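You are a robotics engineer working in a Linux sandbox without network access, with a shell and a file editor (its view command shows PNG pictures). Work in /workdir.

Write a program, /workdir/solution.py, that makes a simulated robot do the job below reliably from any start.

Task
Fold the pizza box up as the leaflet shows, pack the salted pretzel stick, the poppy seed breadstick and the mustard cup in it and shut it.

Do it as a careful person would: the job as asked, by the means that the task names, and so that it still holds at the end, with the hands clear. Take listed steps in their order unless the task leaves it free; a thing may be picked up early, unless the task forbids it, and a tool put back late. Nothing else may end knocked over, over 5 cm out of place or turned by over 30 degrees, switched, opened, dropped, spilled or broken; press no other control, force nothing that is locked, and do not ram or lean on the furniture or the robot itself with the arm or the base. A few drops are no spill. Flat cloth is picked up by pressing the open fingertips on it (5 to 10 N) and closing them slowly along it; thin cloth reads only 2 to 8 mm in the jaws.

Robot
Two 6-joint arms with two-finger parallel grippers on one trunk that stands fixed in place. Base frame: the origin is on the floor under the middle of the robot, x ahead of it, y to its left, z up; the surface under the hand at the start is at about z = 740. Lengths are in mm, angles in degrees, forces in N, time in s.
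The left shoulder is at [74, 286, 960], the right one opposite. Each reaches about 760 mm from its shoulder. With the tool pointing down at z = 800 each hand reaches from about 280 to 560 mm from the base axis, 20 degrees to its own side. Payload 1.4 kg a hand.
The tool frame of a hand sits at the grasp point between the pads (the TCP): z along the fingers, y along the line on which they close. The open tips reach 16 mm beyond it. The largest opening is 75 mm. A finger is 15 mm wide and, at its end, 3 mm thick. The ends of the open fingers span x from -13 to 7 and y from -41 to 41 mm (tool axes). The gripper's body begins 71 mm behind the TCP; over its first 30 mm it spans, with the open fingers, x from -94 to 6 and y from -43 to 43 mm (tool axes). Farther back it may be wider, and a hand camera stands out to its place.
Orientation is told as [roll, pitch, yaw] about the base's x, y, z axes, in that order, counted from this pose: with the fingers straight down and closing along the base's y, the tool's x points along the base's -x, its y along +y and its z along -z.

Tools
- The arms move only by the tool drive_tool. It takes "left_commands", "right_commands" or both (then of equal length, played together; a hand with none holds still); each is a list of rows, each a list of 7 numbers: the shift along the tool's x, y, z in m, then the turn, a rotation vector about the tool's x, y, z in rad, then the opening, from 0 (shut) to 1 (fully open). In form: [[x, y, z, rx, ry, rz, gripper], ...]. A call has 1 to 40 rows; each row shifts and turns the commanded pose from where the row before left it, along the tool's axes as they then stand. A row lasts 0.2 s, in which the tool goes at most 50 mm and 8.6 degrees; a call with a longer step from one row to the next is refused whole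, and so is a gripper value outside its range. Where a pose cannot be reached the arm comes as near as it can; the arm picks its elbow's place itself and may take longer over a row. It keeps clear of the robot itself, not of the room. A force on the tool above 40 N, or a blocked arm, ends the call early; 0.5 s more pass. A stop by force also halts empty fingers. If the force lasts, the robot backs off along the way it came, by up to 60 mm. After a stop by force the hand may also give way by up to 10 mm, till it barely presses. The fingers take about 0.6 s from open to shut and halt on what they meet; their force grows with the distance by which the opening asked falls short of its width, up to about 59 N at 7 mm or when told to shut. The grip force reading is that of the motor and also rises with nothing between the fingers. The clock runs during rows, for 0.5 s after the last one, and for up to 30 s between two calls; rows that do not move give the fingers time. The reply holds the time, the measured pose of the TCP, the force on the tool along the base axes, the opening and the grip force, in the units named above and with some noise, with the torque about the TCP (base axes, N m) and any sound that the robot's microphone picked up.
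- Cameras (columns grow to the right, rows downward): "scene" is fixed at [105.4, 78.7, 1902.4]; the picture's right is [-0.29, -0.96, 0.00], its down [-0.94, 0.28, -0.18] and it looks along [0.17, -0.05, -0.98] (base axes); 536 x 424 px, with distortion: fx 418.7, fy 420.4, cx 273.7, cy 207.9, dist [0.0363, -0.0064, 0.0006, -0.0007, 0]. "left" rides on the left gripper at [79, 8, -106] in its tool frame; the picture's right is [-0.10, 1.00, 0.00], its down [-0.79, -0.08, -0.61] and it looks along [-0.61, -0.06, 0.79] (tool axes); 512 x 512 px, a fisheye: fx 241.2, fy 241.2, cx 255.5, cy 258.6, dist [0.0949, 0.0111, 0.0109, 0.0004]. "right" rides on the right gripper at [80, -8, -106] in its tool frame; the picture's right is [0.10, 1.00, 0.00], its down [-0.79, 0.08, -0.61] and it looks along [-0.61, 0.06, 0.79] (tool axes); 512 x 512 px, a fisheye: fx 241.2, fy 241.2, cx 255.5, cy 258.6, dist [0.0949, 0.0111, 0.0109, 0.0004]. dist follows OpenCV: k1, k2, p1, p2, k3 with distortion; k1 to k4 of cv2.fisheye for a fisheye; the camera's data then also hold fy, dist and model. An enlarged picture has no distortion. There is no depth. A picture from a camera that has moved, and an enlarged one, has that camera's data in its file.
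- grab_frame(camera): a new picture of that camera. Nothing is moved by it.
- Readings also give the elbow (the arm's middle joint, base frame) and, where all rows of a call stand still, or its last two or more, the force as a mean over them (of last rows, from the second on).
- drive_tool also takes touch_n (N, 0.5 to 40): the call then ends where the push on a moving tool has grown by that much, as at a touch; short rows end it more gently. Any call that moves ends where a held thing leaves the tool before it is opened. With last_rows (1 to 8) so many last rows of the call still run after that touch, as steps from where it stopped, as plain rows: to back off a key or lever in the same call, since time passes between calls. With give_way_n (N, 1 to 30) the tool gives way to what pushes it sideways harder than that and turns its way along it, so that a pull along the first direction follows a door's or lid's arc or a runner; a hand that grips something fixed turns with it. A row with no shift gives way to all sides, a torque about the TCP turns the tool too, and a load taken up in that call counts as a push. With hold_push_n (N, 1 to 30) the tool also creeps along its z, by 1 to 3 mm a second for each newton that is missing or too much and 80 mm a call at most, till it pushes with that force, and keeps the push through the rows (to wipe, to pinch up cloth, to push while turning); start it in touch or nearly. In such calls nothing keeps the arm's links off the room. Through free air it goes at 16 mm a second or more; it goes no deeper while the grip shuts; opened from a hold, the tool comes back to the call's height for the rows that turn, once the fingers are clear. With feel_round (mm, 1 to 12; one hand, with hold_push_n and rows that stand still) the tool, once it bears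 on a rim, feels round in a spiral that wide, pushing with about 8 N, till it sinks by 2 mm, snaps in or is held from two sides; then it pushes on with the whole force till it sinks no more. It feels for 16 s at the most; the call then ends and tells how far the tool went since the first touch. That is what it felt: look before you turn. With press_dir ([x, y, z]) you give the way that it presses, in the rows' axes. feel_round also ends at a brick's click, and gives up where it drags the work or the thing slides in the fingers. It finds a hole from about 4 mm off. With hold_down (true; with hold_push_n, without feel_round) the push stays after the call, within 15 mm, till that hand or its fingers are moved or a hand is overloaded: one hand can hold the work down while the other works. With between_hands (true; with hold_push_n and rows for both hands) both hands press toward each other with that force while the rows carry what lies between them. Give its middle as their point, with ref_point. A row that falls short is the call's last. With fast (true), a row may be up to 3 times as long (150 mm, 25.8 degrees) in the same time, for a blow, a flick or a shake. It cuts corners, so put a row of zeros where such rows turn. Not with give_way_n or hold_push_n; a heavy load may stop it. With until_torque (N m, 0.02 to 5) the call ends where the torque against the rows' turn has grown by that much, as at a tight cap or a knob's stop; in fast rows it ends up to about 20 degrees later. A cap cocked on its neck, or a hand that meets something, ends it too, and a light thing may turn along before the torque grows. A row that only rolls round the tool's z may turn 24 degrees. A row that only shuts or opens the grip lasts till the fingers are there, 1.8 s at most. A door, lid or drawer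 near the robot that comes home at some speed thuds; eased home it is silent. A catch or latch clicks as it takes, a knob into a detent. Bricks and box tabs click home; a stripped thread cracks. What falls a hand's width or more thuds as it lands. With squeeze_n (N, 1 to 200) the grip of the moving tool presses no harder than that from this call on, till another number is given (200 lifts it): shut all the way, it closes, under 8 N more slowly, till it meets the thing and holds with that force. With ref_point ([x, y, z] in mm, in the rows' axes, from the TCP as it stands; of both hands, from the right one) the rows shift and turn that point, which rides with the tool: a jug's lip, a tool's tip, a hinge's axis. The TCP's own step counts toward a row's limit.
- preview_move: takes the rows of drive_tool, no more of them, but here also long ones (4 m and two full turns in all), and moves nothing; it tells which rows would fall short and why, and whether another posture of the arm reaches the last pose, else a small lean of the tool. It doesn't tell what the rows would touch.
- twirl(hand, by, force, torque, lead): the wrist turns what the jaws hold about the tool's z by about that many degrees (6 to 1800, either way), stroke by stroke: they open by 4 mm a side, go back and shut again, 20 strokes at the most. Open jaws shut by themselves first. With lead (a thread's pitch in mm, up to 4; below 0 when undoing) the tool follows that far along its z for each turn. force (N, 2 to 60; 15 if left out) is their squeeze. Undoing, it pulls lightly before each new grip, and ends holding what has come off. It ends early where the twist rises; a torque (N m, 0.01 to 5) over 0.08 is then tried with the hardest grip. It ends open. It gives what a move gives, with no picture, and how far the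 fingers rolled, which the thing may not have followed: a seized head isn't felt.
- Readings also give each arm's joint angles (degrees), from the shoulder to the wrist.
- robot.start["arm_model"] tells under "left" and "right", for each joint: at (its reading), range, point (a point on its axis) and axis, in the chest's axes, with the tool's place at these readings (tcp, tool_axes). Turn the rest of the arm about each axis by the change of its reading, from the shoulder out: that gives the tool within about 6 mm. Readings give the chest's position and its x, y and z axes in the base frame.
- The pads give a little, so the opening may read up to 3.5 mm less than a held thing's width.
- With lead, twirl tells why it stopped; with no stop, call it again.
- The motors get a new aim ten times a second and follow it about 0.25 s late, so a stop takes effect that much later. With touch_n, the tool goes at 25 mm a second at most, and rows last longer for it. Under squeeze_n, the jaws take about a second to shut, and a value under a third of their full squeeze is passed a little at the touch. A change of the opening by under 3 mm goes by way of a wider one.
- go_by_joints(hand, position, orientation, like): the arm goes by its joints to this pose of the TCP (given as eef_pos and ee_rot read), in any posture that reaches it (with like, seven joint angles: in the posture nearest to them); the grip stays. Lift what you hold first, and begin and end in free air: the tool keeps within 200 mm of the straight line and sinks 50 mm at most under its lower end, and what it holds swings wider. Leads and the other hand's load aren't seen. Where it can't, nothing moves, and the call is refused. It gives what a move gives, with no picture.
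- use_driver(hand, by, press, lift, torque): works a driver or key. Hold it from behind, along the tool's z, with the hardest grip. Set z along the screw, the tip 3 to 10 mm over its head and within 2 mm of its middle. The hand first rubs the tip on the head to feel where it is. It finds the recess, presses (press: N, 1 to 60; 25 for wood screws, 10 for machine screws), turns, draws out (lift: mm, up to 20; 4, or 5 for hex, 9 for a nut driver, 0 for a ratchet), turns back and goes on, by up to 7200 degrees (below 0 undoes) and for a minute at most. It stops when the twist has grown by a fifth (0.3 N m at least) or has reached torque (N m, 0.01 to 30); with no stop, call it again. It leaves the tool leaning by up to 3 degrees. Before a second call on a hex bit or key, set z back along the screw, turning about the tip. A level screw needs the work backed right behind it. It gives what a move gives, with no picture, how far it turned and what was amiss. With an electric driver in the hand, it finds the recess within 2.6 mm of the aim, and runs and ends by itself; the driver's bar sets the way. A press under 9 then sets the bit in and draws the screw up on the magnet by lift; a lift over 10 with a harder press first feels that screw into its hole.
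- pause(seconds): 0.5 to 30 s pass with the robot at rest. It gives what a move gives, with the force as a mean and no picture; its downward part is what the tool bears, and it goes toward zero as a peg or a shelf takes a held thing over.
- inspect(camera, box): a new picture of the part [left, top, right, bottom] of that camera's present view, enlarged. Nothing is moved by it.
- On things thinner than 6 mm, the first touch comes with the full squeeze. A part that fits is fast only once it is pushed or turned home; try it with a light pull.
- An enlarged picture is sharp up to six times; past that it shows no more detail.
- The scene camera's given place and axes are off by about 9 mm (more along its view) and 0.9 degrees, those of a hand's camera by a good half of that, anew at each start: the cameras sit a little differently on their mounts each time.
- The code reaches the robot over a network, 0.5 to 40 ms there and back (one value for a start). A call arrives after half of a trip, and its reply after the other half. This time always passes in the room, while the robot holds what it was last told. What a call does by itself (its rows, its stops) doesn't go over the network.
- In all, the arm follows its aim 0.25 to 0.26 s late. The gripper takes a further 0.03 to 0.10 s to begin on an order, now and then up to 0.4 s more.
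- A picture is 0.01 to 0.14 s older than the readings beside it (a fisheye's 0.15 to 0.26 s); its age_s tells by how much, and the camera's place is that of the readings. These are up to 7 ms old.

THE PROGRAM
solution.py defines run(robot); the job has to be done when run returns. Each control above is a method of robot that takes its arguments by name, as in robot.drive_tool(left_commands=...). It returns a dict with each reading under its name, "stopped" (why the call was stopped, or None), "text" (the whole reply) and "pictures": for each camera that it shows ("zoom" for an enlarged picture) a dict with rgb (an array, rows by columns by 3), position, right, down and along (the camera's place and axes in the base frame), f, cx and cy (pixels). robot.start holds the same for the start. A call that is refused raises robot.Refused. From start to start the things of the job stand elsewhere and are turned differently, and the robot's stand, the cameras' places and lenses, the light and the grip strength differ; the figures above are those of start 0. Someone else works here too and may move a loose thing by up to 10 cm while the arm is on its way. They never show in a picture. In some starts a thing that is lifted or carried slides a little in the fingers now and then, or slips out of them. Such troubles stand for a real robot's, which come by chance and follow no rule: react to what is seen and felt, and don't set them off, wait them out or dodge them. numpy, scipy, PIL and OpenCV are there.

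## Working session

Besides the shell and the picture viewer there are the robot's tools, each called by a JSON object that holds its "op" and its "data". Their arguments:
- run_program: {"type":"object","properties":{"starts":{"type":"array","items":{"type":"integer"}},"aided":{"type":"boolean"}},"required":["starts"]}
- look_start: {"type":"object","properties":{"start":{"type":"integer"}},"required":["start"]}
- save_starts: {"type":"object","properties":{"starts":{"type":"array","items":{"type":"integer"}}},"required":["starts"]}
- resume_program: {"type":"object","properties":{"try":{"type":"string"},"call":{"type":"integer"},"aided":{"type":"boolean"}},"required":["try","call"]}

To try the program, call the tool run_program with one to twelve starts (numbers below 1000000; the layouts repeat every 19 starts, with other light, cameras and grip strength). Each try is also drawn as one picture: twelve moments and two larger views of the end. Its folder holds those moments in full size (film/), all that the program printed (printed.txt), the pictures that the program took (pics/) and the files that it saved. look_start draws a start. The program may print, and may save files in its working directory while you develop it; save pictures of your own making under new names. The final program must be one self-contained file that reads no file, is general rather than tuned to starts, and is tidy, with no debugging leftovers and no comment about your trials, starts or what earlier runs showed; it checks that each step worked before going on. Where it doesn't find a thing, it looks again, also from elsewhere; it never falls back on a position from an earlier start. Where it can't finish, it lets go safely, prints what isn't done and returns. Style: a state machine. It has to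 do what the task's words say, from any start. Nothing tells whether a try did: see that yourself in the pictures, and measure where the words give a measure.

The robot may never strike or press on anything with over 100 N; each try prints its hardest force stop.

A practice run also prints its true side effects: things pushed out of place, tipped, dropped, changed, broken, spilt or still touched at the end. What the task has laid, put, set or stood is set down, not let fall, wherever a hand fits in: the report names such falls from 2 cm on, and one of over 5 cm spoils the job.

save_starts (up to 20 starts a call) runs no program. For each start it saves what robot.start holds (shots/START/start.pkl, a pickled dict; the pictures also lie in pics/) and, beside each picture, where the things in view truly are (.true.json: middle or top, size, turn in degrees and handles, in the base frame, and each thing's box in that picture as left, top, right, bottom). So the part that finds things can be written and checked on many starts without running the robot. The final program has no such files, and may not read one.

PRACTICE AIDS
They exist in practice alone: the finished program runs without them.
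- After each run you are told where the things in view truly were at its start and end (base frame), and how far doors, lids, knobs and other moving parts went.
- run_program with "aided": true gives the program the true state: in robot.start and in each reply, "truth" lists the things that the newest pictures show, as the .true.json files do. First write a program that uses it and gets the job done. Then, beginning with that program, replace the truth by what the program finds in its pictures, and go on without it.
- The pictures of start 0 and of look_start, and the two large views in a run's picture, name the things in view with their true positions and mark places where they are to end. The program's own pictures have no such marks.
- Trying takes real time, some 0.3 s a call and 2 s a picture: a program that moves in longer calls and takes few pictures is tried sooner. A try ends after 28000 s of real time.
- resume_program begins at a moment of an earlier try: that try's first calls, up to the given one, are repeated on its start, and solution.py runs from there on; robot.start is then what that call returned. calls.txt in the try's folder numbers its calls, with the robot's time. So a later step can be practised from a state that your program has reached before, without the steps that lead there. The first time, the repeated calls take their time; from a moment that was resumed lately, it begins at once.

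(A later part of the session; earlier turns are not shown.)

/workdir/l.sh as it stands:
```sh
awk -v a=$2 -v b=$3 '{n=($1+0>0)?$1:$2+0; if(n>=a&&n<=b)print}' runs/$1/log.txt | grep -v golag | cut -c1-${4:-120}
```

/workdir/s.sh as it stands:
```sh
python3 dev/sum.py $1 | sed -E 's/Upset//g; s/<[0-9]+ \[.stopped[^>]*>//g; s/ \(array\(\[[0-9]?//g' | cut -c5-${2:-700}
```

{"op": "run_program", "data": {"starts": [46,47,48,49,50,51,52,53,54,55], "aided": true}}

```text
start 46: the program ran to its end; ended at 777 s after 636 calls; force stops 0; side effects: none; picture: runs/092_start46/film.png
truly, at the start (base frame, mm): pizza box middle [391.0, -22.0, 741.0], turned 10.0 degrees; salted pretzel stick middle [448.0, -367.0, 766.0], turned -16.0 degrees; pizza box inside top [391.0, -21.0, 743.0], turned 10.0 degrees; poppy seed breadstick middle [426.0, -433.0, 766.0], turned -21.0 degrees; mustard cup middle [556.0, 392.0, 755.0], turned -9.0 degrees; pizza box back wall middle [369.0, 103.0, 741.0], turned to -0.0 degrees (shut 90.0, open 0.0); pizza box left back ear middle [249.0, 81.0, 741.0], turned to 0.0 degrees (shut 90.0, open 0.0); pizza box left side middle [271.0, -44.0, 741.0], turned to 0.0 degrees (shut 90.0, open 0.0); pizza box lid middle [348.0, 223.0, 741.0], turned to 0.0 degrees (shut 90.0, open 0.0); pizza box left lid wing middle [237.0, 207.0, 741.0], turned to 0.0 degrees (shut 90.0, open 0.0); pizza box right back ear middle [490.0, 123.0, 741.0], turned to 0.0 degrees (shut 90.0, open 0.0); pizza box left front ear middle [293.0, -169.0, 741.0], turned to -0.0 degrees (shut 90.0, open 0.0); pizza box right side middle [512.0, -1.0, 741.0], turned to 0.0 degrees (shut 90.0, open 0.0); pizza box right lid wing middle [458.0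, 246.0, 741.0], turned to 0.0 degrees (shut 90.0, open 0.0); pizza box front wall middle [413.0, -148.0, 741.0], turned to -0.0 degrees (shut 90.0, open 0.0); pizza box wall top middle [418.0, -176.0, 741.0], turned to -0.0 degrees (shut 90.0, open 0.0)
truly, at the end (base frame, mm): pizza box middle [378.0, -61.0, 741.0], turned -4.0 degrees; pizza box inside top [378.0, -59.0, 743.0], turned -4.0 degrees; white serving board middle [438.0, -400.0, 746.0], turned -108.0 degrees; pizza box wall top middle [370.0, -159.0, 793.0], turned to 88.2 degrees (shut 90.0, open 0.0); pizza box front wall middle [370.0, -162.0, 767.0], turned to 89.4 degrees (shut 90.0, open 0.0); pizza box inner wall middle [371.0, -155.0, 768.0], turned to 91.0 degrees (shut 90.0, open 0.0); pizza box lid flap middle [371.0, -151.0, 772.0], turned to 87.3 degrees (shut 90.0, open 0.0)
truly, parts that move: pizza box back wall turns from 90 (shut) to 0 (open) degrees: -0 at the start, -3.6 to 90.5 on the way, 87.5 at the end; pizza box left back ear turns from 90 (shut) to 0 (open) degrees: 0 at the start, -4.4 to 155.8 on the way, 89.5 at the end; pizza box left side turns from 90 (shut) to 0 (open) degrees: 0 at the start, 0 to 136.7 on the way, 89.3 at the end; pizza box lid turns from 90 (shut) to 0 (open) degrees: 0 at the start, -2.3 to 92.4 on the way, 92.4 at the end; pizza box left lid wing turns from 90 (shut) to 0 (open) degrees: 0 at the start, -0.1 to 150.3 on the way, 88.3 at the end; pizza box right back ear turns from 90 (shut) to 0 (open) degrees: 0 at the start, -7.1 to 162.7 on the way, 89.5 at the end; pizza box left front ear turns from 90 (shut) to 0 (open) degrees: -0 at the start, -4.4 to 141.8 on the way, 89.6 at the end; pizza box right side turns from 90 (shut) to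 0 (open) degrees: 0 at the start, 0 to 138.1 on the way, 89.3 at the end
dict_values([1, 6, 4, 4, 2, 3, 2, 4, 2]) t 777 cpu 61 clicks 2

start 47: the program ran to its end; ended at 783 s after 642 calls; force stops 0; side effects: none; picture: runs/092_start47/film.png
truly, at the start (base frame, mm): pizza box middle [359.0, -74.0, 741.0], turned 17.0 degrees; salted pretzel stick middle [396.0, -432.0, 766.0], turned 116.0 degrees; pizza box inside top [358.0, -73.0, 743.0], turned 17.0 degrees; poppy seed breadstick middle [460.0, -403.0, 766.0], turned 111.0 degrees; mustard cup middle [321.0, 397.0, 755.0], turned 51.0 degrees; pizza box back wall middle [321.0, 47.0, 741.0], turned to -0.0 degrees (shut 90.0, open 0.0); pizza box left back ear middle [205.0, 11.0, 741.0], turned to 0.0 degrees (shut 90.0, open 0.0); pizza box left front ear middle [280.0, -232.0, 741.0], turned to -0.0 degrees (shut 90.0, open 0.0); pizza box lid middle [285.0, 164.0, 741.0], turned to 0.0 degrees (shut 90.0, open 0.0); pizza box left side middle [242.0, -110.0, 741.0], turned to 0.0 degrees (shut 90.0, open 0.0); pizza box left lid wing middle [177.0, 134.0, 741.0], turned to 0.0 degrees (shut 90.0, open 0.0); pizza box front wall middle [397.0, -196.0, 741.0], turned to -0.0 degrees (shut 90.0, open 0.0); pizza box wall top middle [405.0, -223.0, 741.0], turned to -0.0 degrees (shut 90.0, open 0.0); pizza box inner wall middle [414.0, -250.0, 741.0], turned to 0.0 degrees (shut 90.0, open 0.0); pizza box right back ear middle [438.0, 83.0, 741.0], turned to 0.0 degrees (shut 90.0, open 0.0); pizza box right lid wing middle [391.0, 200.0, 741.0], turned to 0.0 degrees (shut 90.0, open 0.0)
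truly, at the end (base frame, mm): pizza box middle [383.0, -62.0, 741.0], turned -5.0 degrees; pizza box inside top [384.0, -60.0, 743.0], turned -5.0 degrees; white serving board middle [428.0, -417.0, 746.0], turned 24.0 degrees; pizza box wall top middle [376.0, -160.0, 793.0], turned to 86.5 degrees (shut 90.0, open 0.0); pizza box front wall middle [375.0, -163.0, 767.0], turned to 89.4 degrees (shut 90.0, open 0.0); pizza box inner wall middle [376.0, -156.0, 768.0], turned to 92.7 degrees (shut 90.0, open 0.0); pizza box lid flap middle [376.0, -152.0, 772.0], turned to 87.4 degrees (shut 90.0, open 0.0)
truly, parts that move: pizza box back wall turns from 90 (shut) to 0 (open) degrees: -0 at the start, -3.5 to 90.5 on the way, 87.6 at the end; pizza box left back ear turns from 90 (shut) to 0 (open) degrees: 0 at the start, -2.4 to 153.5 on the way, 89.6 at the end; pizza box left front ear turns from 90 (shut) to 0 (open) degrees: -0 at the start, -2.4 to 144 on the way, 89.6 at the end; pizza box lid turns from 90 (shut) to 0 (open) degrees: 0 at the start, -2.2 to 92.3 on the way, 92.2 at the end; pizza box left side turns from 90 (shut) to 0 (open) degrees: 0 at the start, 0 to 135.6 on the way, 89.2 at the end; pizza box left lid wing turns from 90 (shut) to 0 (open) degrees: 0 at the start, -0.1 to 149.9 on the way, 88.4 at the end; pizza box front wall turns from 90 (shut) to 0 (open) degrees: -0 at the start, -0 to 92.9 on the way, 89.4 at the end; pizza box wall top turns from 90 (shut) to 0 (open) degrees: -0 at the start, -0 to 94.1 on the way, 86.5 at the end
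dict_values([1, 7, 3, 4, 2, 3, 2, 4, 2]) t 783 cpu 58 clicks 2

start 48: the program ran to its end; ended at 796 s after 636 calls; force stops 0; side effects: none; picture: runs/092_start48/film.png
truly, at the start (base frame, mm): pizza box middle [449.0, -63.0, 741.0], turned -14.0 degrees; salted pretzel stick middle [525.0, -443.0, 766.0], turned 113.0 degrees; pizza box inside top [449.0, -61.0, 743.0], turned -14.0 degrees; poppy seed breadstick middle [590.0, -417.0, 766.0], turned 108.0 degrees; mustard cup middle [461.0, 394.0, 755.0], turned -53.0 degrees; pizza box left back ear middle [361.0, 90.0, 741.0], turned to 0.0 degrees (shut 90.0, open 0.0); pizza box left side middle [330.0, -33.0, 741.0], turned to 0.0 degrees (shut 90.0, open 0.0); pizza box left lid wing middle [402.0, 209.0, 741.0], turned to 0.0 degrees (shut 90.0, open 0.0); pizza box back wall middle [480.0, 60.0, 741.0], turned to -0.0 degrees (shut 90.0, open 0.0); pizza box lid middle [510.0, 179.0, 741.0], turned to 0.0 degrees (shut 90.0, open 0.0); pizza box left front ear middle [300.0, -157.0, 741.0], turned to -0.0 degrees (shut 90.0, open 0.0); pizza box right back ear middle [598.0, 30.0, 741.0], turned to 0.0 degrees (shut 90.0, open 0.0); pizza box lid flap middle [538.0, 293.0, 741.0], turned to 0.0 degrees (shut 90.0, open 0.0); pizza box front wall middle [418.0, -186.0, 741.0], turned to -0.0 degrees (shut 90.0, open 0.0); pizza box right lid wing middle [619.0, 155.0, 741.0], turned to 0.0 degrees (shut 90.0, open 0.0); pizza box right side middle [567.0, -93.0, 741.0], turned to 0.0 degrees (shut 90.0, open 0.0)
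truly, at the end (base frame, mm): pizza box middle [382.0, -61.0, 741.0], turned -5.0 degrees; pizza box inside top [382.0, -60.0, 743.0], turned -5.0 degrees; pizza box wall top middle [373.0, -159.0, 793.0], turned to 88.2 degrees (shut 90.0, open 0.0); pizza box front wall middle [373.0, -163.0, 767.0], turned to 89.4 degrees (shut 90.0, open 0.0); white serving board middle [557.0, -430.0, 746.0], turned 21.0 degrees; pizza box inner wall middle [373.0, -156.0, 768.0], turned to 91.0 degrees (shut 90.0, open 0.0); pizza box lid flap middle [374.0, -151.0, 772.0], turned to 87.4 degrees (shut 90.0, open 0.0)
truly, parts that move: pizza box left back ear turns from 90 (shut) to 0 (open) degrees: 0 at the start, -2.5 to 152.8 on the way, 89.5 at the end; pizza box left side turns from 90 (shut) to 0 (open) degrees: 0 at the start, 0 to 135.7 on the way, 89.2 at the end; pizza box left lid wing turns from 90 (shut) to 0 (open) degrees: 0 at the start, 0 to 150.1 on the way, 88.3 at the end; pizza box back wall turns from 90 (shut) to 0 (open) degrees: -0 at the start, -3.4 to 90.5 on the way, 87.5 at the end; pizza box lid turns from 90 (shut) to 0 (open) degrees: 0 at the start, -2 to 92.2 on the way, 92.2 at the end; pizza box left front ear turns from 90 (shut) to 0 (open) degrees: -0 at the start, -2.5 to 137.1 on the way, 89.6 at the end; pizza box right back ear turns from 90 (shut) to 0 (open) degrees: 0 at the start, -8 to 160.8 on the way, 89.5 at the end; pizza box lid flap turns from 90 (shut) to 0 (open) degrees: 0 at the start, -20.4 to 119.8 on the way, 87.4 at the end
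dict_values([1, 6, 4, 4, 2, 3, 2, 4, 2]) t 796 cpu 62 clicks 2

start 49: the program ran to its end; ended at 811 s after 676 calls; force stops 0; side effects: none; picture: runs/092_start49/film.png
truly, at the start (base frame, mm): pizza box middle [409.0, 7.0, 741.0], turned 16.0 degrees; salted pretzel stick middle [393.0, -417.0, 766.0], turned 133.0 degrees; pizza box inside top [408.0, 8.0, 743.0], turned 16.0 degrees; poppy seed breadstick middle [446.0, -371.0, 766.0], turned 128.0 degrees; mustard cup middle [575.0, 519.0, 755.0], turned 124.0 degrees; pizza box back wall middle [373.0, 129.0, 741.0], turned to -0.0 degrees (shut 90.0, open 0.0); pizza box left back ear middle [256.0, 94.0, 741.0], turned to 0.0 degrees (shut 90.0, open 0.0); pizza box lid middle [339.0, 246.0, 741.0], turned to 0.0 degrees (shut 90.0, open 0.0); pizza box left lid wing middle [231.0, 218.0, 741.0], turned to 0.0 degrees (shut 90.0, open 0.0); pizza box left side middle [292.0, -28.0, 741.0], turned to 0.0 degrees (shut 90.0, open 0.0); pizza box right back ear middle [491.0, 162.0, 741.0], turned to 0.0 degrees (shut 90.0, open 0.0); pizza box left front ear middle [327.0, -150.0, 741.0], turned to -0.0 degrees (shut 90.0, open 0.0); pizza box right lid wing middle [446.0, 281.0, 741.0], turned to 0.0 degrees (shut 90.0, open 0.0); pizza box right side middle [526.0, 41.0, 741.0], turned to 0.0 degrees (shut 90.0, open 0.0); pizza box front wall middle [445.0, -116.0, 741.0], turned to -0.0 degrees (shut 90.0, open 0.0); pizza box lid flap middle [306.0, 359.0, 741.0], turned to 0.0 degrees (shut 90.0, open 0.0)
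truly, at the end (base frame, mm): pizza box middle [366.0, -71.0, 741.0], turned -5.0 degrees; pizza box inside top [366.0, -69.0, 743.0], turned -5.0 degrees; white serving board middle [419.0, -394.0, 746.0], turned 41.0 degrees; pizza box wall top middle [357.0, -169.0, 793.0], turned to 88.0 degrees (shut 90.0, open 0.0); pizza box front wall middle [357.0, -172.0, 767.0], turned to 89.5 degrees (shut 90.0, open 0.0); pizza box inner wall middle [357.0, -165.0, 768.0], turned to 91.7 degrees (shut 90.0, open 0.0); pizza box lid flap middle [358.0, -161.0, 770.0], turned to 86.4 degrees (shut 90.0, open 0.0)
truly, parts that move: pizza box back wall turns from 90 (shut) to 0 (open) degrees: -0 at the start, -3.4 to 90.5 on the way, 87.5 at the end; pizza box left back ear turns from 90 (shut) to 0 (open) degrees: 0 at the start, -3 to 153.1 on the way, 89.5 at the end; pizza box lid turns from 90 (shut) to 0 (open) degrees: 0 at the start, -2.2 to 92.8 on the way, 92.8 at the end; pizza box left lid wing turns from 90 (shut) to 0 (open) degrees: 0 at the start, -0.3 to 149.8 on the way, 88.3 at the end; pizza box left side turns from 90 (shut) to 0 (open) degrees: 0 at the start, 0 to 136 on the way, 89.3 at the end; pizza box right back ear turns from 90 (shut) to 0 (open) degrees: 0 at the start, -6.8 to 163.4 on the way, 89.5 at the end; pizza box left front ear turns from 90 (shut) to 0 (open) degrees: -0 at the start, -3 to 134.5 on the way, 89.6 at the end; pizza box right lid wing turns from 90 (shut) to 0 (open) degrees: 0 at the start, -0.5 to 150.4 on the way, 88.3 at the end
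dict_values([1, 7, 4, 5, 2, 3, 2, 4, 2]) t 811 cpu 63 clicks 2

start 50: the program ran to its end; ended at 803 s after 655 calls; force stops 0; side effects: none; picture: runs/092_start50/film.png
truly, at the start (base frame, mm): pizza box middle [417.0, -61.0, 741.0], turned 6.0 degrees; salted pretzel stick middle [316.0, -386.0, 766.0], turned 55.0 degrees; pizza box inside top [417.0, -59.0, 743.0], turned 6.0 degrees; poppy seed breadstick middle [372.0, -429.0, 766.0], turned 50.0 degrees; mustard cup middle [230.0, 421.0, 755.0], turned 170.0 degrees; pizza box left back ear middle [283.0, 53.0, 741.0], turned to 0.0 degrees (shut 90.0, open 0.0); pizza box left side middle [296.0, -73.0, 741.0], turned to 0.0 degrees (shut 90.0, open 0.0); pizza box left lid wing middle [281.0, 179.0, 741.0], turned to 0.0 degrees (shut 90.0, open 0.0); pizza box back wall middle [405.0, 66.0, 741.0], turned to -0.0 degrees (shut 90.0, open 0.0); pizza box lid middle [393.0, 187.0, 741.0], turned to 0.0 degrees (shut 90.0, open 0.0); pizza box left front ear middle [309.0, -200.0, 741.0], turned to -0.0 degrees (shut 90.0, open 0.0); white serving board middle [344.0, -408.0, 746.0], turned -37.0 degrees; pizza box inner wall middle [436.0, -245.0, 741.0], turned to 0.0 degrees (shut 90.0, open 0.0); pizza box wall top middle [433.0, -217.0, 741.0], turned to -0.0 degrees (shut 90.0, open 0.0); pizza box front wall middle [430.0, -188.0, 741.0], turned to -0.0 degrees (shut 90.0, open 0.0); pizza box right back ear middle [526.0, 77.0, 741.0], turned to 0.0 degrees (shut 90.0, open 0.0)
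truly, at the end (base frame, mm): pizza box middle [385.0, -62.0, 741.0], turned -5.0 degrees; pizza box inside top [385.0, -61.0, 743.0], turned -5.0 degrees; white serving board middle [344.0, -408.0, 746.0], turned -37.0 degrees; pizza box wall top middle [376.0, -160.0, 793.0], turned to 87.5 degrees (shut 90.0, open 0.0); pizza box front wall middle [376.0, -164.0, 767.0], turned to 89.4 degrees (shut 90.0, open 0.0); pizza box inner wall middle [377.0, -157.0, 768.0], turned to 91.7 degrees (shut 90.0, open 0.0); pizza box lid flap middle [377.0, -152.0, 770.0], turned to 87.0 degrees (shut 90.0, open 0.0)
truly, parts that move: pizza box left back ear turns from 90 (shut) to 0 (open) degrees: 0 at the start, -1.5 to 154.9 on the way, 89.5 at the end; pizza box left side turns from 90 (shut) to 0 (open) degrees: 0 at the start, 0 to 135.1 on the way, 89.3 at the end; pizza box left lid wing turns from 90 (shut) to 0 (open) degrees: 0 at the start, 0 to 149.6 on the way, 88.2 at the end; pizza box back wall turns from 90 (shut) to 0 (open) degrees: -0 at the start, -3.4 to 90.5 on the way, 87.5 at the end; pizza box lid turns from 90 (shut) to 0 (open) degrees: 0 at the start, -2 to 92.7 on the way, 92.7 at the end; pizza box left front ear turns from 90 (shut) to 0 (open) degrees: -0 at the start, -1.5 to 140.3 on the way, 89.6 at the end; pizza box inner wall turns from 90 (shut) to 0 (open) degrees: 0 at the start, 0 to 109.7 on the way, 91.7 at the end; pizza box wall top turns from 90 (shut) to 0 (open) degrees: -0 at the start, -0 to 97.5 on the way, 87.5 at the end
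UPSET 273 stopped in row 9 (left hand): the held thing left the tool; the commanded pose is now the 
dict_values([1, 6, 4, 5, 2, 3, 2, 4, 2]) t 803 cpu 63 clicks 2

start 51: the program ran to its end; ended at 824 s after 661 calls; force stops 0; side effects: none; picture: runs/092_start51/film.png
truly, at the start (base frame, mm): pizza box middle [492.0, -154.0, 741.0], turned -2.0 degrees; salted pretzel stick middle [476.0, -443.0, 766.0], turned 28.0 degrees; pizza box inside top [492.0, -153.0, 743.0], turned -2.0 degrees; poppy seed breadstick middle [507.0, -505.0, 766.0], turned 23.0 degrees; mustard cup middle [592.0, 375.0, 755.0], turned 114.0 degrees; pizza box left back ear middle [374.0, -24.0, 741.0], turned to 0.0 degrees (shut 90.0, open 0.0); pizza box left lid wing middle [388.0, 102.0, 741.0], turned to 0.0 degrees (shut 90.0, open 0.0); pizza box left side middle [370.0, -150.0, 741.0], turned to 0.0 degrees (shut 90.0, open 0.0); pizza box back wall middle [496.0, -27.0, 741.0], turned to -0.0 degrees (shut 90.0, open 0.0); pizza box lid middle [500.0, 95.0, 741.0], turned to 0.0 degrees (shut 90.0, open 0.0); white serving board middle [491.0, -474.0, 746.0], turned -64.0 degrees; pizza box left front ear middle [366.0, -278.0, 741.0], turned to -0.0 degrees (shut 90.0, open 0.0); pizza box lid flap middle [504.0, 212.0, 741.0], turned to 0.0 degrees (shut 90.0, open 0.0); pizza box right back ear middle [618.0, -32.0, 741.0], turned to 0.0 degrees (shut 90.0, open 0.0); pizza box right lid wing middle [612.0, 95.0, 741.0], turned to 0.0 degrees (shut 90.0, open 0.0); pizza box front wall middle [488.0, -282.0, 741.0], turned to -0.0 degrees (shut 90.0, open 0.0)
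truly, at the end (base frame, mm): pizza box middle [378.0, -56.0, 741.0], turned -4.0 degrees; pizza box inside top [378.0, -55.0, 743.0], turned -4.0 degrees; white serving board middle [491.0, -473.0, 746.0], turned -64.0 degrees; pizza box wall top middle [370.0, -155.0, 793.0], turned to 88.5 degrees (shut 90.0, open 0.0); pizza box front wall middle [370.0, -158.0, 767.0], turned to 89.4 degrees (shut 90.0, open 0.0); pizza box inner wall middle [371.0, -151.0, 768.0], turned to 90.7 degrees (shut 90.0, open 0.0); pizza box lid flap middle [371.0, -146.0, 770.0], turned to 87.0 degrees (shut 90.0, open 0.0)
truly, parts that move: pizza box left back ear turns from 90 (shut) to 0 (open) degrees: 0 at the start, -2.5 to 156 on the way, 89.5 at the end; pizza box left lid wing turns from 90 (shut) to 0 (open) degrees: 0 at the start, 0 to 150.1 on the way, 88.2 at the end; pizza box left side turns from 90 (shut) to 0 (open) degrees: 0 at the start, 0 to 135.7 on the way, 89.3 at the end; pizza box back wall turns from 90 (shut) to 0 (open) degrees: -0 at the start, -3.4 to 90.6 on the way, 87.5 at the end; pizza box lid turns from 90 (shut) to 0 (open) degrees: 0 at the start, -1.9 to 92.7 on the way, 92.7 at the end; pizza box left front ear turns from 90 (shut) to 0 (open) degrees: -0 at the start, -2.6 to 138.6 on the way, 89.6 at the end; pizza box lid flap turns from 90 (shut) to 0 (open) degrees: 0 at the start, -21.4 to 119.8 on the way, 87 at the end; pizza box right back ear turns from 90 (shut) to 0 (open) degrees: 0 at the start, -9.3 to 162.5 on the way, 89.5 at the end
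dict_values([1, 7, 5, 4, 2, 3, 2, 4, 2]) t 824 cpu 62 clicks 2

start 52: the program ran to its end; ended at 827 s after 701 calls; force stops 1, the hardest at 40 N; side effects: none; picture: runs/092_start52/film.png
truly, at the start (base frame, mm): pizza box middle [302.0, -114.0, 741.0], turned -3.0 degrees; salted pretzel stick middle [287.0, -486.0, 766.0], turned 143.0 degrees; pizza box inside top [302.0, -113.0, 743.0], turned -3.0 degrees; poppy seed breadstick middle [332.0, -432.0, 766.0], turned 138.0 degrees; mustard cup middle [400.0, 386.0, 755.0], turned -14.0 degrees; pizza box back wall middle [307.0, 13.0, 741.0], turned to -0.0 degrees (shut 90.0, open 0.0); pizza box left back ear middle [186.0, 18.0, 741.0], turned to 0.0 degrees (shut 90.0, open 0.0); pizza box lid middle [313.0, 135.0, 741.0], turned to 0.0 degrees (shut 90.0, open 0.0); pizza box left lid wing middle [201.0, 143.0, 741.0], turned to 0.0 degrees (shut 90.0, open 0.0); pizza box right back ear middle [429.0, 7.0, 741.0], turned to 0.0 degrees (shut 90.0, open 0.0); pizza box left side middle [180.0, -109.0, 741.0], turned to 0.0 degrees (shut 90.0, open 0.0); pizza box inner wall middle [293.0, -299.0, 741.0], turned to 0.0 degrees (shut 90.0, open 0.0); pizza box right lid wing middle [425.0, 133.0, 741.0], turned to 0.0 degrees (shut 90.0, open 0.0); pizza box wall top middle [295.0, -270.0, 741.0], turned to -0.0 degrees (shut 90.0, open 0.0); pizza box right side middle [424.0, -120.0, 741.0], turned to 0.0 degrees (shut 90.0, open 0.0); pizza box front wall middle [296.0, -241.0, 741.0], turned to -0.0 degrees (shut 90.0, open 0.0)
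truly, at the end (base frame, mm): pizza box middle [380.0, -62.0, 741.0], turned -5.0 degrees; pizza box inside top [381.0, -60.0, 743.0], turned -5.0 degrees; white serving board middle [309.0, -459.0, 746.0], turned 51.0 degrees; pizza box wall top middle [372.0, -160.0, 793.0], turned to 85.2 degrees (shut 90.0, open 0.0); pizza box front wall middle [371.0, -163.0, 767.0], turned to 89.5 degrees (shut 90.0, open 0.0); pizza box inner wall middle [372.0, -156.0, 768.0], turned to 93.9 degrees (shut 90.0, open 0.0); pizza box lid flap middle [372.0, -151.0, 772.0], turned to 87.4 degrees (shut 90.0, open 0.0)
truly, parts that move: pizza box back wall turns from 90 (shut) to 0 (open) degrees: -0 at the start, -3.4 to 90.7 on the way, 87.5 at the end; pizza box left back ear turns from 90 (shut) to 0 (open) degrees: 0 at the start, -3.1 to 159.2 on the way, 89.6 at the end; pizza box lid turns from 90 (shut) to 0 (open) degrees: 0 at the start, -1.9 to 92.3 on the way, 92.3 at the end; pizza box left lid wing turns from 90 (shut) to 0 (open) degrees: 0 at the start, 0 to 149.7 on the way, 88.3 at the end; pizza box right back ear turns from 90 (shut) to 0 (open) degrees: 0 at the start, -7.7 to 164 on the way, 89.6 at the end; pizza box left side turns from 90 (shut) to 0 (open) degrees: 0 at the start, 0 to 136.1 on the way, 89.2 at the end; pizza box inner wall turns from 90 (shut) to 0 (open) degrees: 0 at the start, 0 to 109.6 on the way, 93.9 at the end; pizza box right lid wing turns from 90 (shut) to 0 (open) degrees: 0 at the start, -0.5 to 150.7 on the way, 88.4 at the end
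UPSET 400 stopped in row 2 (left hand): the force on the tool passed its limit at 40 N (the readings
dict_values([1, 6, 4, 5, 2, 3, 2, 4, 2]) t 827 cpu 64 clicks 2

start 53: the program ran to its end; ended at 790 s after 636 calls; force stops 0; side effects: none; picture: runs/092_start53/film.png
truly, at the start (base frame, mm): pizza box middle [506.0, 108.0, 741.0], turned 180.0 degrees; salted pretzel stick middle [477.0, -492.0, 766.0], turned 171.0 degrees; pizza box inside top [506.0, 106.0, 743.0], turned 180.0 degrees; poppy seed breadstick middle [491.0, -424.0, 766.0], turned 166.0 degrees; mustard cup middle [382.0, 333.0, 755.0], turned -12.0 degrees; pizza box right side middle [384.0, 108.0, 741.0], turned to 0.0 degrees (shut 90.0, open 0.0); pizza box right lid wing middle [393.0, -144.0, 741.0], turned to 0.0 degrees (shut 90.0, open 0.0); pizza box right back ear middle [384.0, -18.0, 741.0], turned to 0.0 degrees (shut 90.0, open 0.0); pizza box right front ear middle [384.0, 236.0, 741.0], turned to -0.0 degrees (shut 90.0, open 0.0); pizza box lid middle [505.0, -141.0, 741.0], turned to 0.0 degrees (shut 90.0, open 0.0); pizza box lid flap middle [505.0, -259.0, 741.0], turned to 0.0 degrees (shut 90.0, open 0.0); pizza box back wall middle [506.0, -19.0, 741.0], turned to -0.0 degrees (shut 90.0, open 0.0); pizza box front wall middle [506.0, 235.0, 741.0], turned to -0.0 degrees (shut 90.0, open 0.0); pizza box wall top middle [506.0, 264.0, 741.0], turned to -0.0 degrees (shut 90.0, open 0.0); pizza box inner wall middle [506.0, 293.0, 741.0], turned to 0.0 degrees (shut 90.0, open 0.0); white serving board middle [484.0, -458.0, 746.0], turned 79.0 degrees
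truly, at the end (base frame, mm): pizza box middle [386.0, 59.0, 741.0], turned -175.0 degrees; pizza box inside top [386.0, 57.0, 743.0], turned -175.0 degrees; white serving board middle [484.0, -458.0, 746.0], turned 79.0 degrees; pizza box wall top middle [377.0, 157.0, 793.0], turned to 88.9 degrees (shut 90.0, open 0.0); pizza box front wall middle [377.0, 160.0, 767.0], turned to 89.4 degrees (shut 90.0, open 0.0); pizza box inner wall middle [377.0, 153.0, 768.0], turned to 90.3 degrees (shut 90.0, open 0.0); pizza box lid flap middle [378.0, 149.0, 772.0], turned to 87.3 degrees (shut 90.0, open 0.0)
truly, parts that move: pizza box right side turns from 90 (shut) to 0 (open) degrees: 0 at the start, 0 to 136.2 on the way, 89.3 at the end; pizza box right lid wing turns from 90 (shut) to 0 (open) degrees: 0 at the start, 0 to 149.4 on the way, 88.1 at the end; pizza box right back ear turns from 90 (shut) to 0 (open) degrees: 0 at the start, -3.4 to 155.7 on the way, 89.5 at the end; pizza box right front ear turns from 90 (shut) to 0 (open) degrees: -0 at the start, -3.4 to 139.3 on the way, 89.6 at the end; pizza box lid turns from 90 (shut) to 0 (open) degrees: 0 at the start, -2 to 92.4 on the way, 92.4 at the end; pizza box lid flap turns from 90 (shut) to 0 (open) degrees: 0 at the start, -22.2 to 119.7 on the way, 87.3 at the end; pizza box back wall turns from 90 (shut) to 0 (open) degrees: -0 at the start, -3.5 to 90.5 on the way, 87.5 at the end; pizza box front wall turns from 90 (shut) to 0 (open) degrees: -0 at the start, -0 to 93 on the way, 89.4 at the end
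dict_values([1, 7, 3, 4, 2, 3, 2, 4, 2]) t 790 cpu 67 clicks 2

start 54: the program ran to its end; ended at 820 s after 675 calls; force stops 0; side effects: none; picture: runs/092_start54/film.png
truly, at the start (base frame, mm): pizza box middle [516.0, -12.0, 741.0], turned 22.0 degrees; salted pretzel stick middle [536.0, -335.0, 766.0], turned -44.0 degrees; pizza box inside top [515.0, -10.0, 743.0], turned 22.0 degrees; poppy seed breadstick middle [485.0, -383.0, 766.0], turned -49.0 degrees; mustard cup middle [573.0, 496.0, 755.0], turned 165.0 degrees; pizza box left back ear middle [355.0, 60.0, 741.0], turned to 0.0 degrees (shut 90.0, open 0.0); pizza box left lid wing middle [317.0, 181.0, 741.0], turned to 0.0 degrees (shut 90.0, open 0.0); pizza box left front ear middle [450.0, -176.0, 741.0], turned to -0.0 degrees (shut 90.0, open 0.0); pizza box left side middle [402.0, -58.0, 741.0], turned to 0.0 degrees (shut 90.0, open 0.0); pizza box back wall middle [468.0, 106.0, 741.0], turned to -0.0 degrees (shut 90.0, open 0.0); pizza box lid middle [423.0, 219.0, 741.0], turned to 0.0 degrees (shut 90.0, open 0.0); pizza box front wall middle [563.0, -130.0, 741.0], turned to -0.0 degrees (shut 90.0, open 0.0); pizza box wall top middle [574.0, -157.0, 741.0], turned to -0.0 degrees (shut 90.0, open 0.0); pizza box inner wall middle [585.0, -183.0, 741.0], turned to 0.0 degrees (shut 90.0, open 0.0); white serving board middle [510.0, -359.0, 746.0], turned -136.0 degrees; pizza box lid flap middle [379.0, 328.0, 741.0], turned to 0.0 degrees (shut 90.0, open 0.0)
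truly, at the end (base frame, mm): pizza box middle [375.0, -54.0, 741.0], turned -4.0 degrees; pizza box inside top [375.0, -52.0, 743.0], turned -4.0 degrees; white serving board middle [510.0, -360.0, 746.0], turned -136.0 degrees; pizza box wall top middle [369.0, -152.0, 793.0], turned to 87.1 degrees (shut 90.0, open 0.0); pizza box front wall middle [369.0, -155.0, 767.0], turned to 89.4 degrees (shut 90.0, open 0.0); pizza box inner wall middle [369.0, -148.0, 768.0], turned to 92.1 degrees (shut 90.0, open 0.0); pizza box lid flap middle [369.0, -144.0, 772.0], turned to 87.3 degrees (shut 90.0, open 0.0)
truly, parts that move: pizza box left back ear turns from 90 (shut) to 0 (open) degrees: 0 at the start, -4.7 to 154.5 on the way, 89.5 at the end; pizza box left lid wing turns from 90 (shut) to 0 (open) degrees: 0 at the start, 0 to 149.9 on the way, 88.3 at the end; pizza box left front ear turns from 90 (shut) to 0 (open) degrees: -0 at the start, -4.7 to 139.4 on the way, 89.6 at the end; pizza box left side turns from 90 (shut) to 0 (open) degrees: 0 at the start, 0 to 136.9 on the way, 89.3 at the end; pizza box back wall turns from 90 (shut) to 0 (open) degrees: -0 at the start, -3.4 to 90.6 on the way, 87.5 at the end; pizza box lid turns from 90 (shut) to 0 (open) degrees: 0 at the start, -1.9 to 92.4 on the way, 92.4 at the end; pizza box front wall turns from 90 (shut) to 0 (open) degrees: -0 at the start, -0 to 92.7 on the way, 89.4 at the end; pizza box wall top turns from 90 (shut) to 0 (open) degrees: -0 at the start, -0 to 97.1 on the way, 87.1 at the end
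dict_values([1, 7, 5, 4, 2, 3, 2, 4, 2]) t 820 cpu 63 clicks 2

start 55: the program ran to its end; ended at 856 s after 688 calls; force stops 0; side effects: none; picture: runs/092_start55/film.png
truly, at the start (base frame, mm): pizza box middle [421.0, 33.0, 741.0], turned 168.0 degrees; salted pretzel stick middle [307.0, -532.0, 766.0], turned 152.0 degrees; pizza box inside top [420.0, 32.0, 743.0], turned 168.0 degrees; poppy seed breadstick middle [342.0, -471.0, 766.0], turned 147.0 degrees; mustard cup middle [348.0, 276.0, 755.0], turned 34.0 degrees; pizza box right side middle [301.0, 59.0, 741.0], turned to 0.0 degrees (shut 90.0, open 0.0); pizza box lid middle [368.0, -210.0, 741.0], turned to 0.0 degrees (shut 90.0, open 0.0); pizza box lid flap middle [343.0, -325.0, 741.0], turned to 0.0 degrees (shut 90.0, open 0.0); pizza box right lid wing middle [258.0, -190.0, 741.0], turned to 0.0 degrees (shut 90.0, open 0.0); pizza box right back ear middle [275.0, -65.0, 741.0], turned to 0.0 degrees (shut 90.0, open 0.0); pizza box left lid wing middle [477.0, -238.0, 741.0], turned to 0.0 degrees (shut 90.0, open 0.0); pizza box right front ear middle [328.0, 184.0, 741.0], turned to -0.0 degrees (shut 90.0, open 0.0); pizza box back wall middle [394.0, -91.0, 741.0], turned to -0.0 degrees (shut 90.0, open 0.0); pizza box front wall middle [448.0, 158.0, 741.0], turned to -0.0 degrees (shut 90.0, open 0.0); pizza box wall top middle [454.0, 186.0, 741.0], turned to -0.0 degrees (shut 90.0, open 0.0); pizza box left back ear middle [513.0, -116.0, 741.0], turned to 0.0 degrees (shut 90.0, open 0.0)
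truly, at the end (base frame, mm): pizza box middle [391.0, 59.0, 741.0], turned -176.0 degrees; pizza box inside top [391.0, 57.0, 743.0], turned -176.0 degrees; white serving board middle [326.0, -500.0, 746.0], turned 60.0 degrees; pizza box wall top middle [383.0, 157.0, 793.0], turned to 86.6 degrees (shut 90.0, open 0.0); pizza box front wall middle [383.0, 160.0, 767.0], turned to 89.4 degrees (shut 90.0, open 0.0); pizza box inner wall middle [384.0, 153.0, 768.0], turned to 92.6 degrees (shut 90.0, open 0.0); pizza box lid flap middle [384.0, 149.0, 772.0], turned to 87.8 degrees (shut 90.0, open 0.0)
truly, parts that move: pizza box right side turns from 90 (shut) to 0 (open) degrees: 0 at the start, 0 to 134.5 on the way, 89.2 at the end; pizza box lid turns from 90 (shut) to 0 (open) degrees: 0 at the start, -2 to 92.3 on the way, 91.9 at the end; pizza box lid flap turns from 90 (shut) to 0 (open) degrees: 0 at the start, -22.6 to 119.6 on the way, 87.8 at the end; pizza box right lid wing turns from 90 (shut) to 0 (open) degrees: 0 at the start, -0.5 to 150.3 on the way, 88.4 at the end; pizza box right back ear turns from 90 (shut) to 0 (open) degrees: 0 at the start, -0.7 to 155.7 on the way, 90.1 at the end; pizza box left lid wing turns from 90 (shut) to 0 (open) degrees: 0 at the start, -0.3 to 150.1 on the way, 88.4 at the end; pizza box right front ear turns from 90 (shut) to 0 (open) degrees: -0 at the start, -0.7 to 139.9 on the way, 89.6 at the end; pizza box back wall turns from 90 (shut) to 0 (open) degrees: -0 at the start, -4.5 to 90.5 on the way, 88 at the end
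dict_values([1, 8, 4, 5, 2, 3, 2, 4, 2]) t 856 cpu 64 clicks 2
```

```bash
cd /workdir; sh s.sh 092
```

```text
start46 surve sides+++++ ears+++ front++ cc+ back_+ wings++ flap+ pack+++ shut+ (634 [0 0 0] nW-10 fW-20 flap-21) END top=88 in=90 bw=88 lid=92 flap=87 nW=89 fW=89
start47 surve sides++++++ ears++ front++ cc+ back_+ wings++ flap+ pack+++ shut+ END top=86 in=93 bw=88 lid=92 flap=87 nW=88 fW=89
start48 surve sides+++++ ears+++ front++ cc+ back_+ wings++ flap (458 [ 0 -4 0] )+ pack+++ shut+ (634 [ 0 -1 0] fW-18) END top=88 in=91 bw=88 lid=92 flap=87 nW=89 fW=89
start49 surve sides++++++ ears+++ front+++ cc+ back_+ wings++ flap+ pack++ (thing 588 mustard 0.02 None ([5)+ shut+ (674 [0 0 0] nW-10 fW-26 flap-19) END top=88 in=91 bw=88 lid=93 flap=86 nW=88 fW=89
start50 surve sides+++++ ears+++ front  <273 Slip('stopped in row 9 (left hand): the held thing left the >+++ cc+ back_+ wings++ flap+ pack+++ shut+ (653 [-1 -1 0] nW-10) END top=87 in=91 bw=88 lid=93 flap=87 nW=88 fW=89
start51 surve sides++++++ ears++++ front++ cc+ back_ (418 [ 0 -4 0] )+ wings++ flap+ pack+++ shut+ (659 [-1 -1 0] nW-12 fW-26) END top=88 in=91 bw=88 lid=93 flap=87 nW=89 fW=89
start52 surve sides+++++ ears+++ front++  <400 ('stopped in row 2 (left hand): the force on the tool p>+ (417 [ 0 -1 0] top-21) cc+ back_+ wings++ flap+ pack+++ shut+ END top=85 in=94 bw=88 lid=92 flap=87 nW=88 fW=89
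start53 surve sides++++++ ears++ front++ (312 [1 0 0] top-9) cc+ back_ (383 [-1 6 0] )+ wings++ flap+ pack (thing 487 salted 0.67)+++ shut+ END top=90 in=91 bw=88 lid=92 flap=87 nW=88 fW=88
start54 surve sides++++++ ears++++ front++   cc+ back_+ wings++ flap+ pack+++ shut+ (673 [-1 0 0] nW-10 fW-27) END top=88 in=91 bw=88 lid=92 flap=87 nW=89 fW=89
start55 surve sides+++++++ ears+++ front+++ cc+ back_ (441 [1 4 0] )+ wings++ flap+ pack+++ shut+ (686 [0 0 0] flap-15 nW-8 fW-32) END top=86 in=92 bw=88 lid=92 flap=87 nW=89 fW=89
```

```bash
cd /workdir && cp -r src src_092; sh l.sh 092_start50 262 310 150; echo; sh l.sh 092_start52 380 445 150; echo; grep -h -A3 "== fold_front" runs/092_start49/log.txt runs/092_start55/log.txt | grep -E "look|==" | cut -c1-140;  grep -h -A1 "== fold_ears" runs/092_start5[14]/log.txt | grep look | cut -c1-140
```

```text
 look 265 [386.6 -46.2 0. ] ERR [-2.8 6.6 0.8] | 
 267 hold r(-6 -125 5) L(1 1 -2) F(0 1 -20)21 w0.0 
 269 crease_f l(-99 56 95) L(2 -1 0) F(0 0 0)5 w44.7 H22 
 271 grip l(-99 57 22) L(2 -2 3) F(-1 2 3)1 w2.1 H21 ns=88
 !! 273 ['stopped in row 9 (left hand): the held thing left the tool; the commanded pose is now the measured one']
 273 crease_f l(-95 4 111) L(-2 3 6) F(-4 2 15)6 w0.0 H1 ns=80
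UPSET 273 Slip('stopped in row 9 (left hand): the held thing left the tool; the commanded pose is now the measured one') crease_front_wall
 277 recover r(-7 -126 5) L(0 0 0) F(0 0 -10)12 w0.0 
 279 recover l(-95 4 111) L(0 0 0) F(0 0 0)1 w20.0 H12 
 281 release l(-98 3 190) L(0 0 1) F(0 0 1)4 w20.0 H12 
 283 recover r(-7 -125 5) L(0 -1 0) F(0 0 -10)12 w0.0 
 285 release r(-8 -155 75) L(0 0 -1) F(0 0 0)3 w0.0 
 look 290 [385.7 -45.3 0.4] fw=0 ERR [-3.1 7.1 0.9] ffe+3 | 
 292 hold r(-8 -122 6) L(3 -2 -3) F(0 0 -19)21 w0.0 
 294 crease_f l(-98 56 96) L(1 -1 0) F(0 0 0)6 w44.9 H20 
 296 grip l(-99 55 24) L(2 0 2) F(0 1 1)2 w2.1 H20 ns=88
 298 crease_f l(-99 8 116) L(2 -1 1) F(0 -2 3)11 w2.1 H22 bw=-3 nfe=83 fw=38 box=(388, -74, 0, 38)
 301 crease_f l(-98 38 78) L(0 -1 0) F(0 0 0)4 w2.1 H20 nfe=79 fw=21 box=(388, -59, 0, 21)
 303 release r(-11 -194 101) L(-2 -1 0) F(0 0 0)3 w0.0 
 305 crease_f l(-96 55 96) L(-1 0 -1) F(0 0 -1)5 w44.7 ns=80 bw=0 fw=19 box=(390, -54, 0, 0)
 look 310 [387. -46.7 0.6] fw=19 ERR [-2.8 7.7 0.7] ffe+3 | 

 381 roll_inn r(-1 -77 21) L(1 4 4) F(0 -3 -5)5 w32.3 H21 in=53 top=97 fs=90 nfe=90 ffe=90
 383 roll_inn r(-1 -77 20) L(1 4 5) F(0 -3 -5)5 w32.1 H20 
 385 roll_inn r(-1 -77 19) L(1 4 6) F(0 -3 -4)5 w32.1 H22 in=55
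 387 roll_inn r(0 -79 18) L(0 1 2) F(0 -2 -4)6 w27.7 H21 in=60
 389 roll_inn r(0 -79 14) L(0 -1 -2) F(0 -1 -5)7 w24.1 H20 in=62
 391 roll_inn r(0 -79 13) L(0 -1 -6) F(0 -1 -7)9 w24.6 H21 
 393 seat_tab r(0 -102 14) L(0 0 -3) F(0 0 -2)4 w8.6 H20 ns=88 in=109 top=71 fs=88 fw=90
 396 seat_tab r(-3 -99 2) L(3 1 2) F(0 0 1)1 w8.4 H21 
 398 seat_tab r(-3 -100 2) L(3 2 2) F(0 -6 1)5 w8.4 H20 
 !! 400 ['stopped in row 2 (left hand): the force on the tool passed its limit at 40 N (the readings are from after the stop); the commanded pose is n
 400 seat_tab r(-2 -87 3) L(2 -6 3) F(0 -8 2)3 w30.4 H3 in=106 top=73 box=(394, -73, 2, 0)
UPSET 400 Upset('stopped in row 2 (left hand): the force on the tool passed its limit at 40 N (the readings are from after the stop); the commanded po
 404 recover l(-12 73 5) L(-1 -2 2) F(0 0 -10)11 w0.0 in=104 top=75
 406 recover r(-2 -106 3) L(0 0 0) F(0 0 0)2 w50.4 H11 
 408 release r(0 -106 83) L(-1 0 0) F(0 0 0)1 w50.4 H10 
 410 recover l(-12 73 5) L(-1 -2 2) F(0 0 -10)11 w0.0 
 412 release l(-18 101 75) L(2 1 0) F(0 0 0)2 w0.0 
 look 417 [393.5 -67.2 2.6] fw=89 top=55 in=107 ERR [-0.3 5.6 0.9] in+4 top-21 nfe-8 ffe-7 | 
 419 hold l(-15 74 3) L(5 1 0) F(0 1 -18)21 w0.0 
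 look 421 [394. -67.7 2.6] ERR [0.2 5.3 0.8] in+4 top-21 nfe-8 | 
 423 fold_fro r(4 -99 10) L(1 1 2) F(0 0 1)5 w49.8 H20 
 425 seat_tab r(1 -103 11) L(-1 1 0) F(0 0 0)5 w8.4 H19 top=77
 428 seat_tab r(-1 -98 2) L(1 0 2) F(0 0 0)2 w8.4 H20 in=102
 430 seat_tab r(-1 -99 3) L(1 1 1) F(0 -6 0)6 w8.4 H20 
 432 seat_tab r(-1 -95 3) L(1 2 3) F(0 -7 2)10 w30.2 H19 top=79
 434 seat_tab r(1 -96 77) L(-1 -2 -2) F(0 0 -1)4 w29.6 H19 in=100
 !! 436 ['heard: click, click']
 436 hold r(-1 -97 55) L(1 -2 0) F(0 0 -20)21 w0.0 H19 in=96 top=83
 439 release r(-1 -95 106) L(1 -2 -1) F(0 0 0)2 w0.0 H20 in=92 top=87
 441 release l(-15 73 81) L(1 2 -2) F(0 1 0)4 w0.0 

== fold_front_wall 280 t=334
 look 285 [388. -20.6 0.2] ERR [11.6 14.5 1.1] fbe+4 | 
== fold_front_wall 300 t=362
 look 305 [388.8 -21.7 0.2] fw=19 ERR [11.6 14.9 1.2] fbe+4 | 
 look 309 [388.3 -21.6 0.3] ERR [11.1 15. 1.3] fbe+4 | 
== fold_front_wall 327 t=400
 look 332 [388.9 -22.4 0.2] fw=35 top=59 ERR [11.5 14.2 1.1] fbe+4 fw-4 top+4 | 
== fold_front_wall 342 t=417
 look 347 [387.6 -55.9 0.5] ERR [12. 13.3 1.3] fbe+4 fw-4 top+4 | 
 look 351 [388.5 -55.5 0.4] ERR [12.9 13.7 1.2] fbe+4 fw-4 top+4 | 
== fold_front_wall 405 t=472
== fold_back_wall 405 t=472
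 look 410 [386.8 -56.6 0.3] ERR [11.2 13.8 1.2] fbe+4 | 
== fold_front_wall 295 t=374
 look 300 [382.9 27.1 -180. ] ERR [-8.5 -5.1 -0.1] nfe-3 fbe+3 ffe-4 | 
== fold_front_wall 315 t=402
 look 320 [385.9 30.6 -179.7] fw=18 ERR [-8.9 -5.6 -0.3] fbe+3 ffe-3 | 
 look 324 [386. 31.6 -179.6] ERR [-8.8 -5.4 -0.1] fbe+3 ffe-3 | 
== fold_front_wall 342 t=441
 look 347 [387.3 32.7 -179.7] fw=36 top=48 ERR [-7.9 -5.7 -0.1] nfe-3 fw-4 fbe+3 ffe-4 | 
== fold_front_wall 357 t=458
 look 362 [384.6 56.1 -180. ] ERR [-8.6 -4.9 0. ] nfe-3 fw-4 fbe+3 ffe-4 | 
 look 366 [384.9 56.1 -180. ] ERR [-8.3 -5.9 0. ] nfe-3 fw-4 fbe+3 ffe-4 | 
== fold_front_wall 424 t=514
== fold_back_wall 424 t=514
 look 429 [383. 59. -179.9] ERR [-10.2 -4.8 0.1] fbe+3 | 
 look 198 [352.8 -51.3 -3.5] ERR [4.2 0.9 0. ] ns+3 | 
 look 213 [385. -57. 0.3] ERR [3.8 0.6 -0.1] ns+3 | 
 look 244 [386. -56.1 0.3] fbe=96 nbe=87 ERR [5.4 1.3 0. ] ns+3 | 
 look 264 [385.4 -56.3 0.3] nbe=92 ERR [4.8 1.1 0.1] ns+3 | 
 look 295 [385.3 -55.7 0.3] ffe=84 nfe=76 ERR [4.7 1.7 0. ] ns+3 nfe-3 fbe+4 | 
 look 215 [381.3 -46.5 -2.9] ERR [7.1 -2.7 -0.6] | 
 look 246 [381.5 -45.6 -2.8] fbe=97 nbe=87 ERR [7.3 -2. -0.6] | 
 look 266 [381.1 -45.4 -2.8] nbe=91 ERR [7. -2. -0.6] | 
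 look 297 [381. -45.6 -2.8] ffe=83 nfe=79 ERR [6.8 -2. -0.6] fbe+3 | 
```

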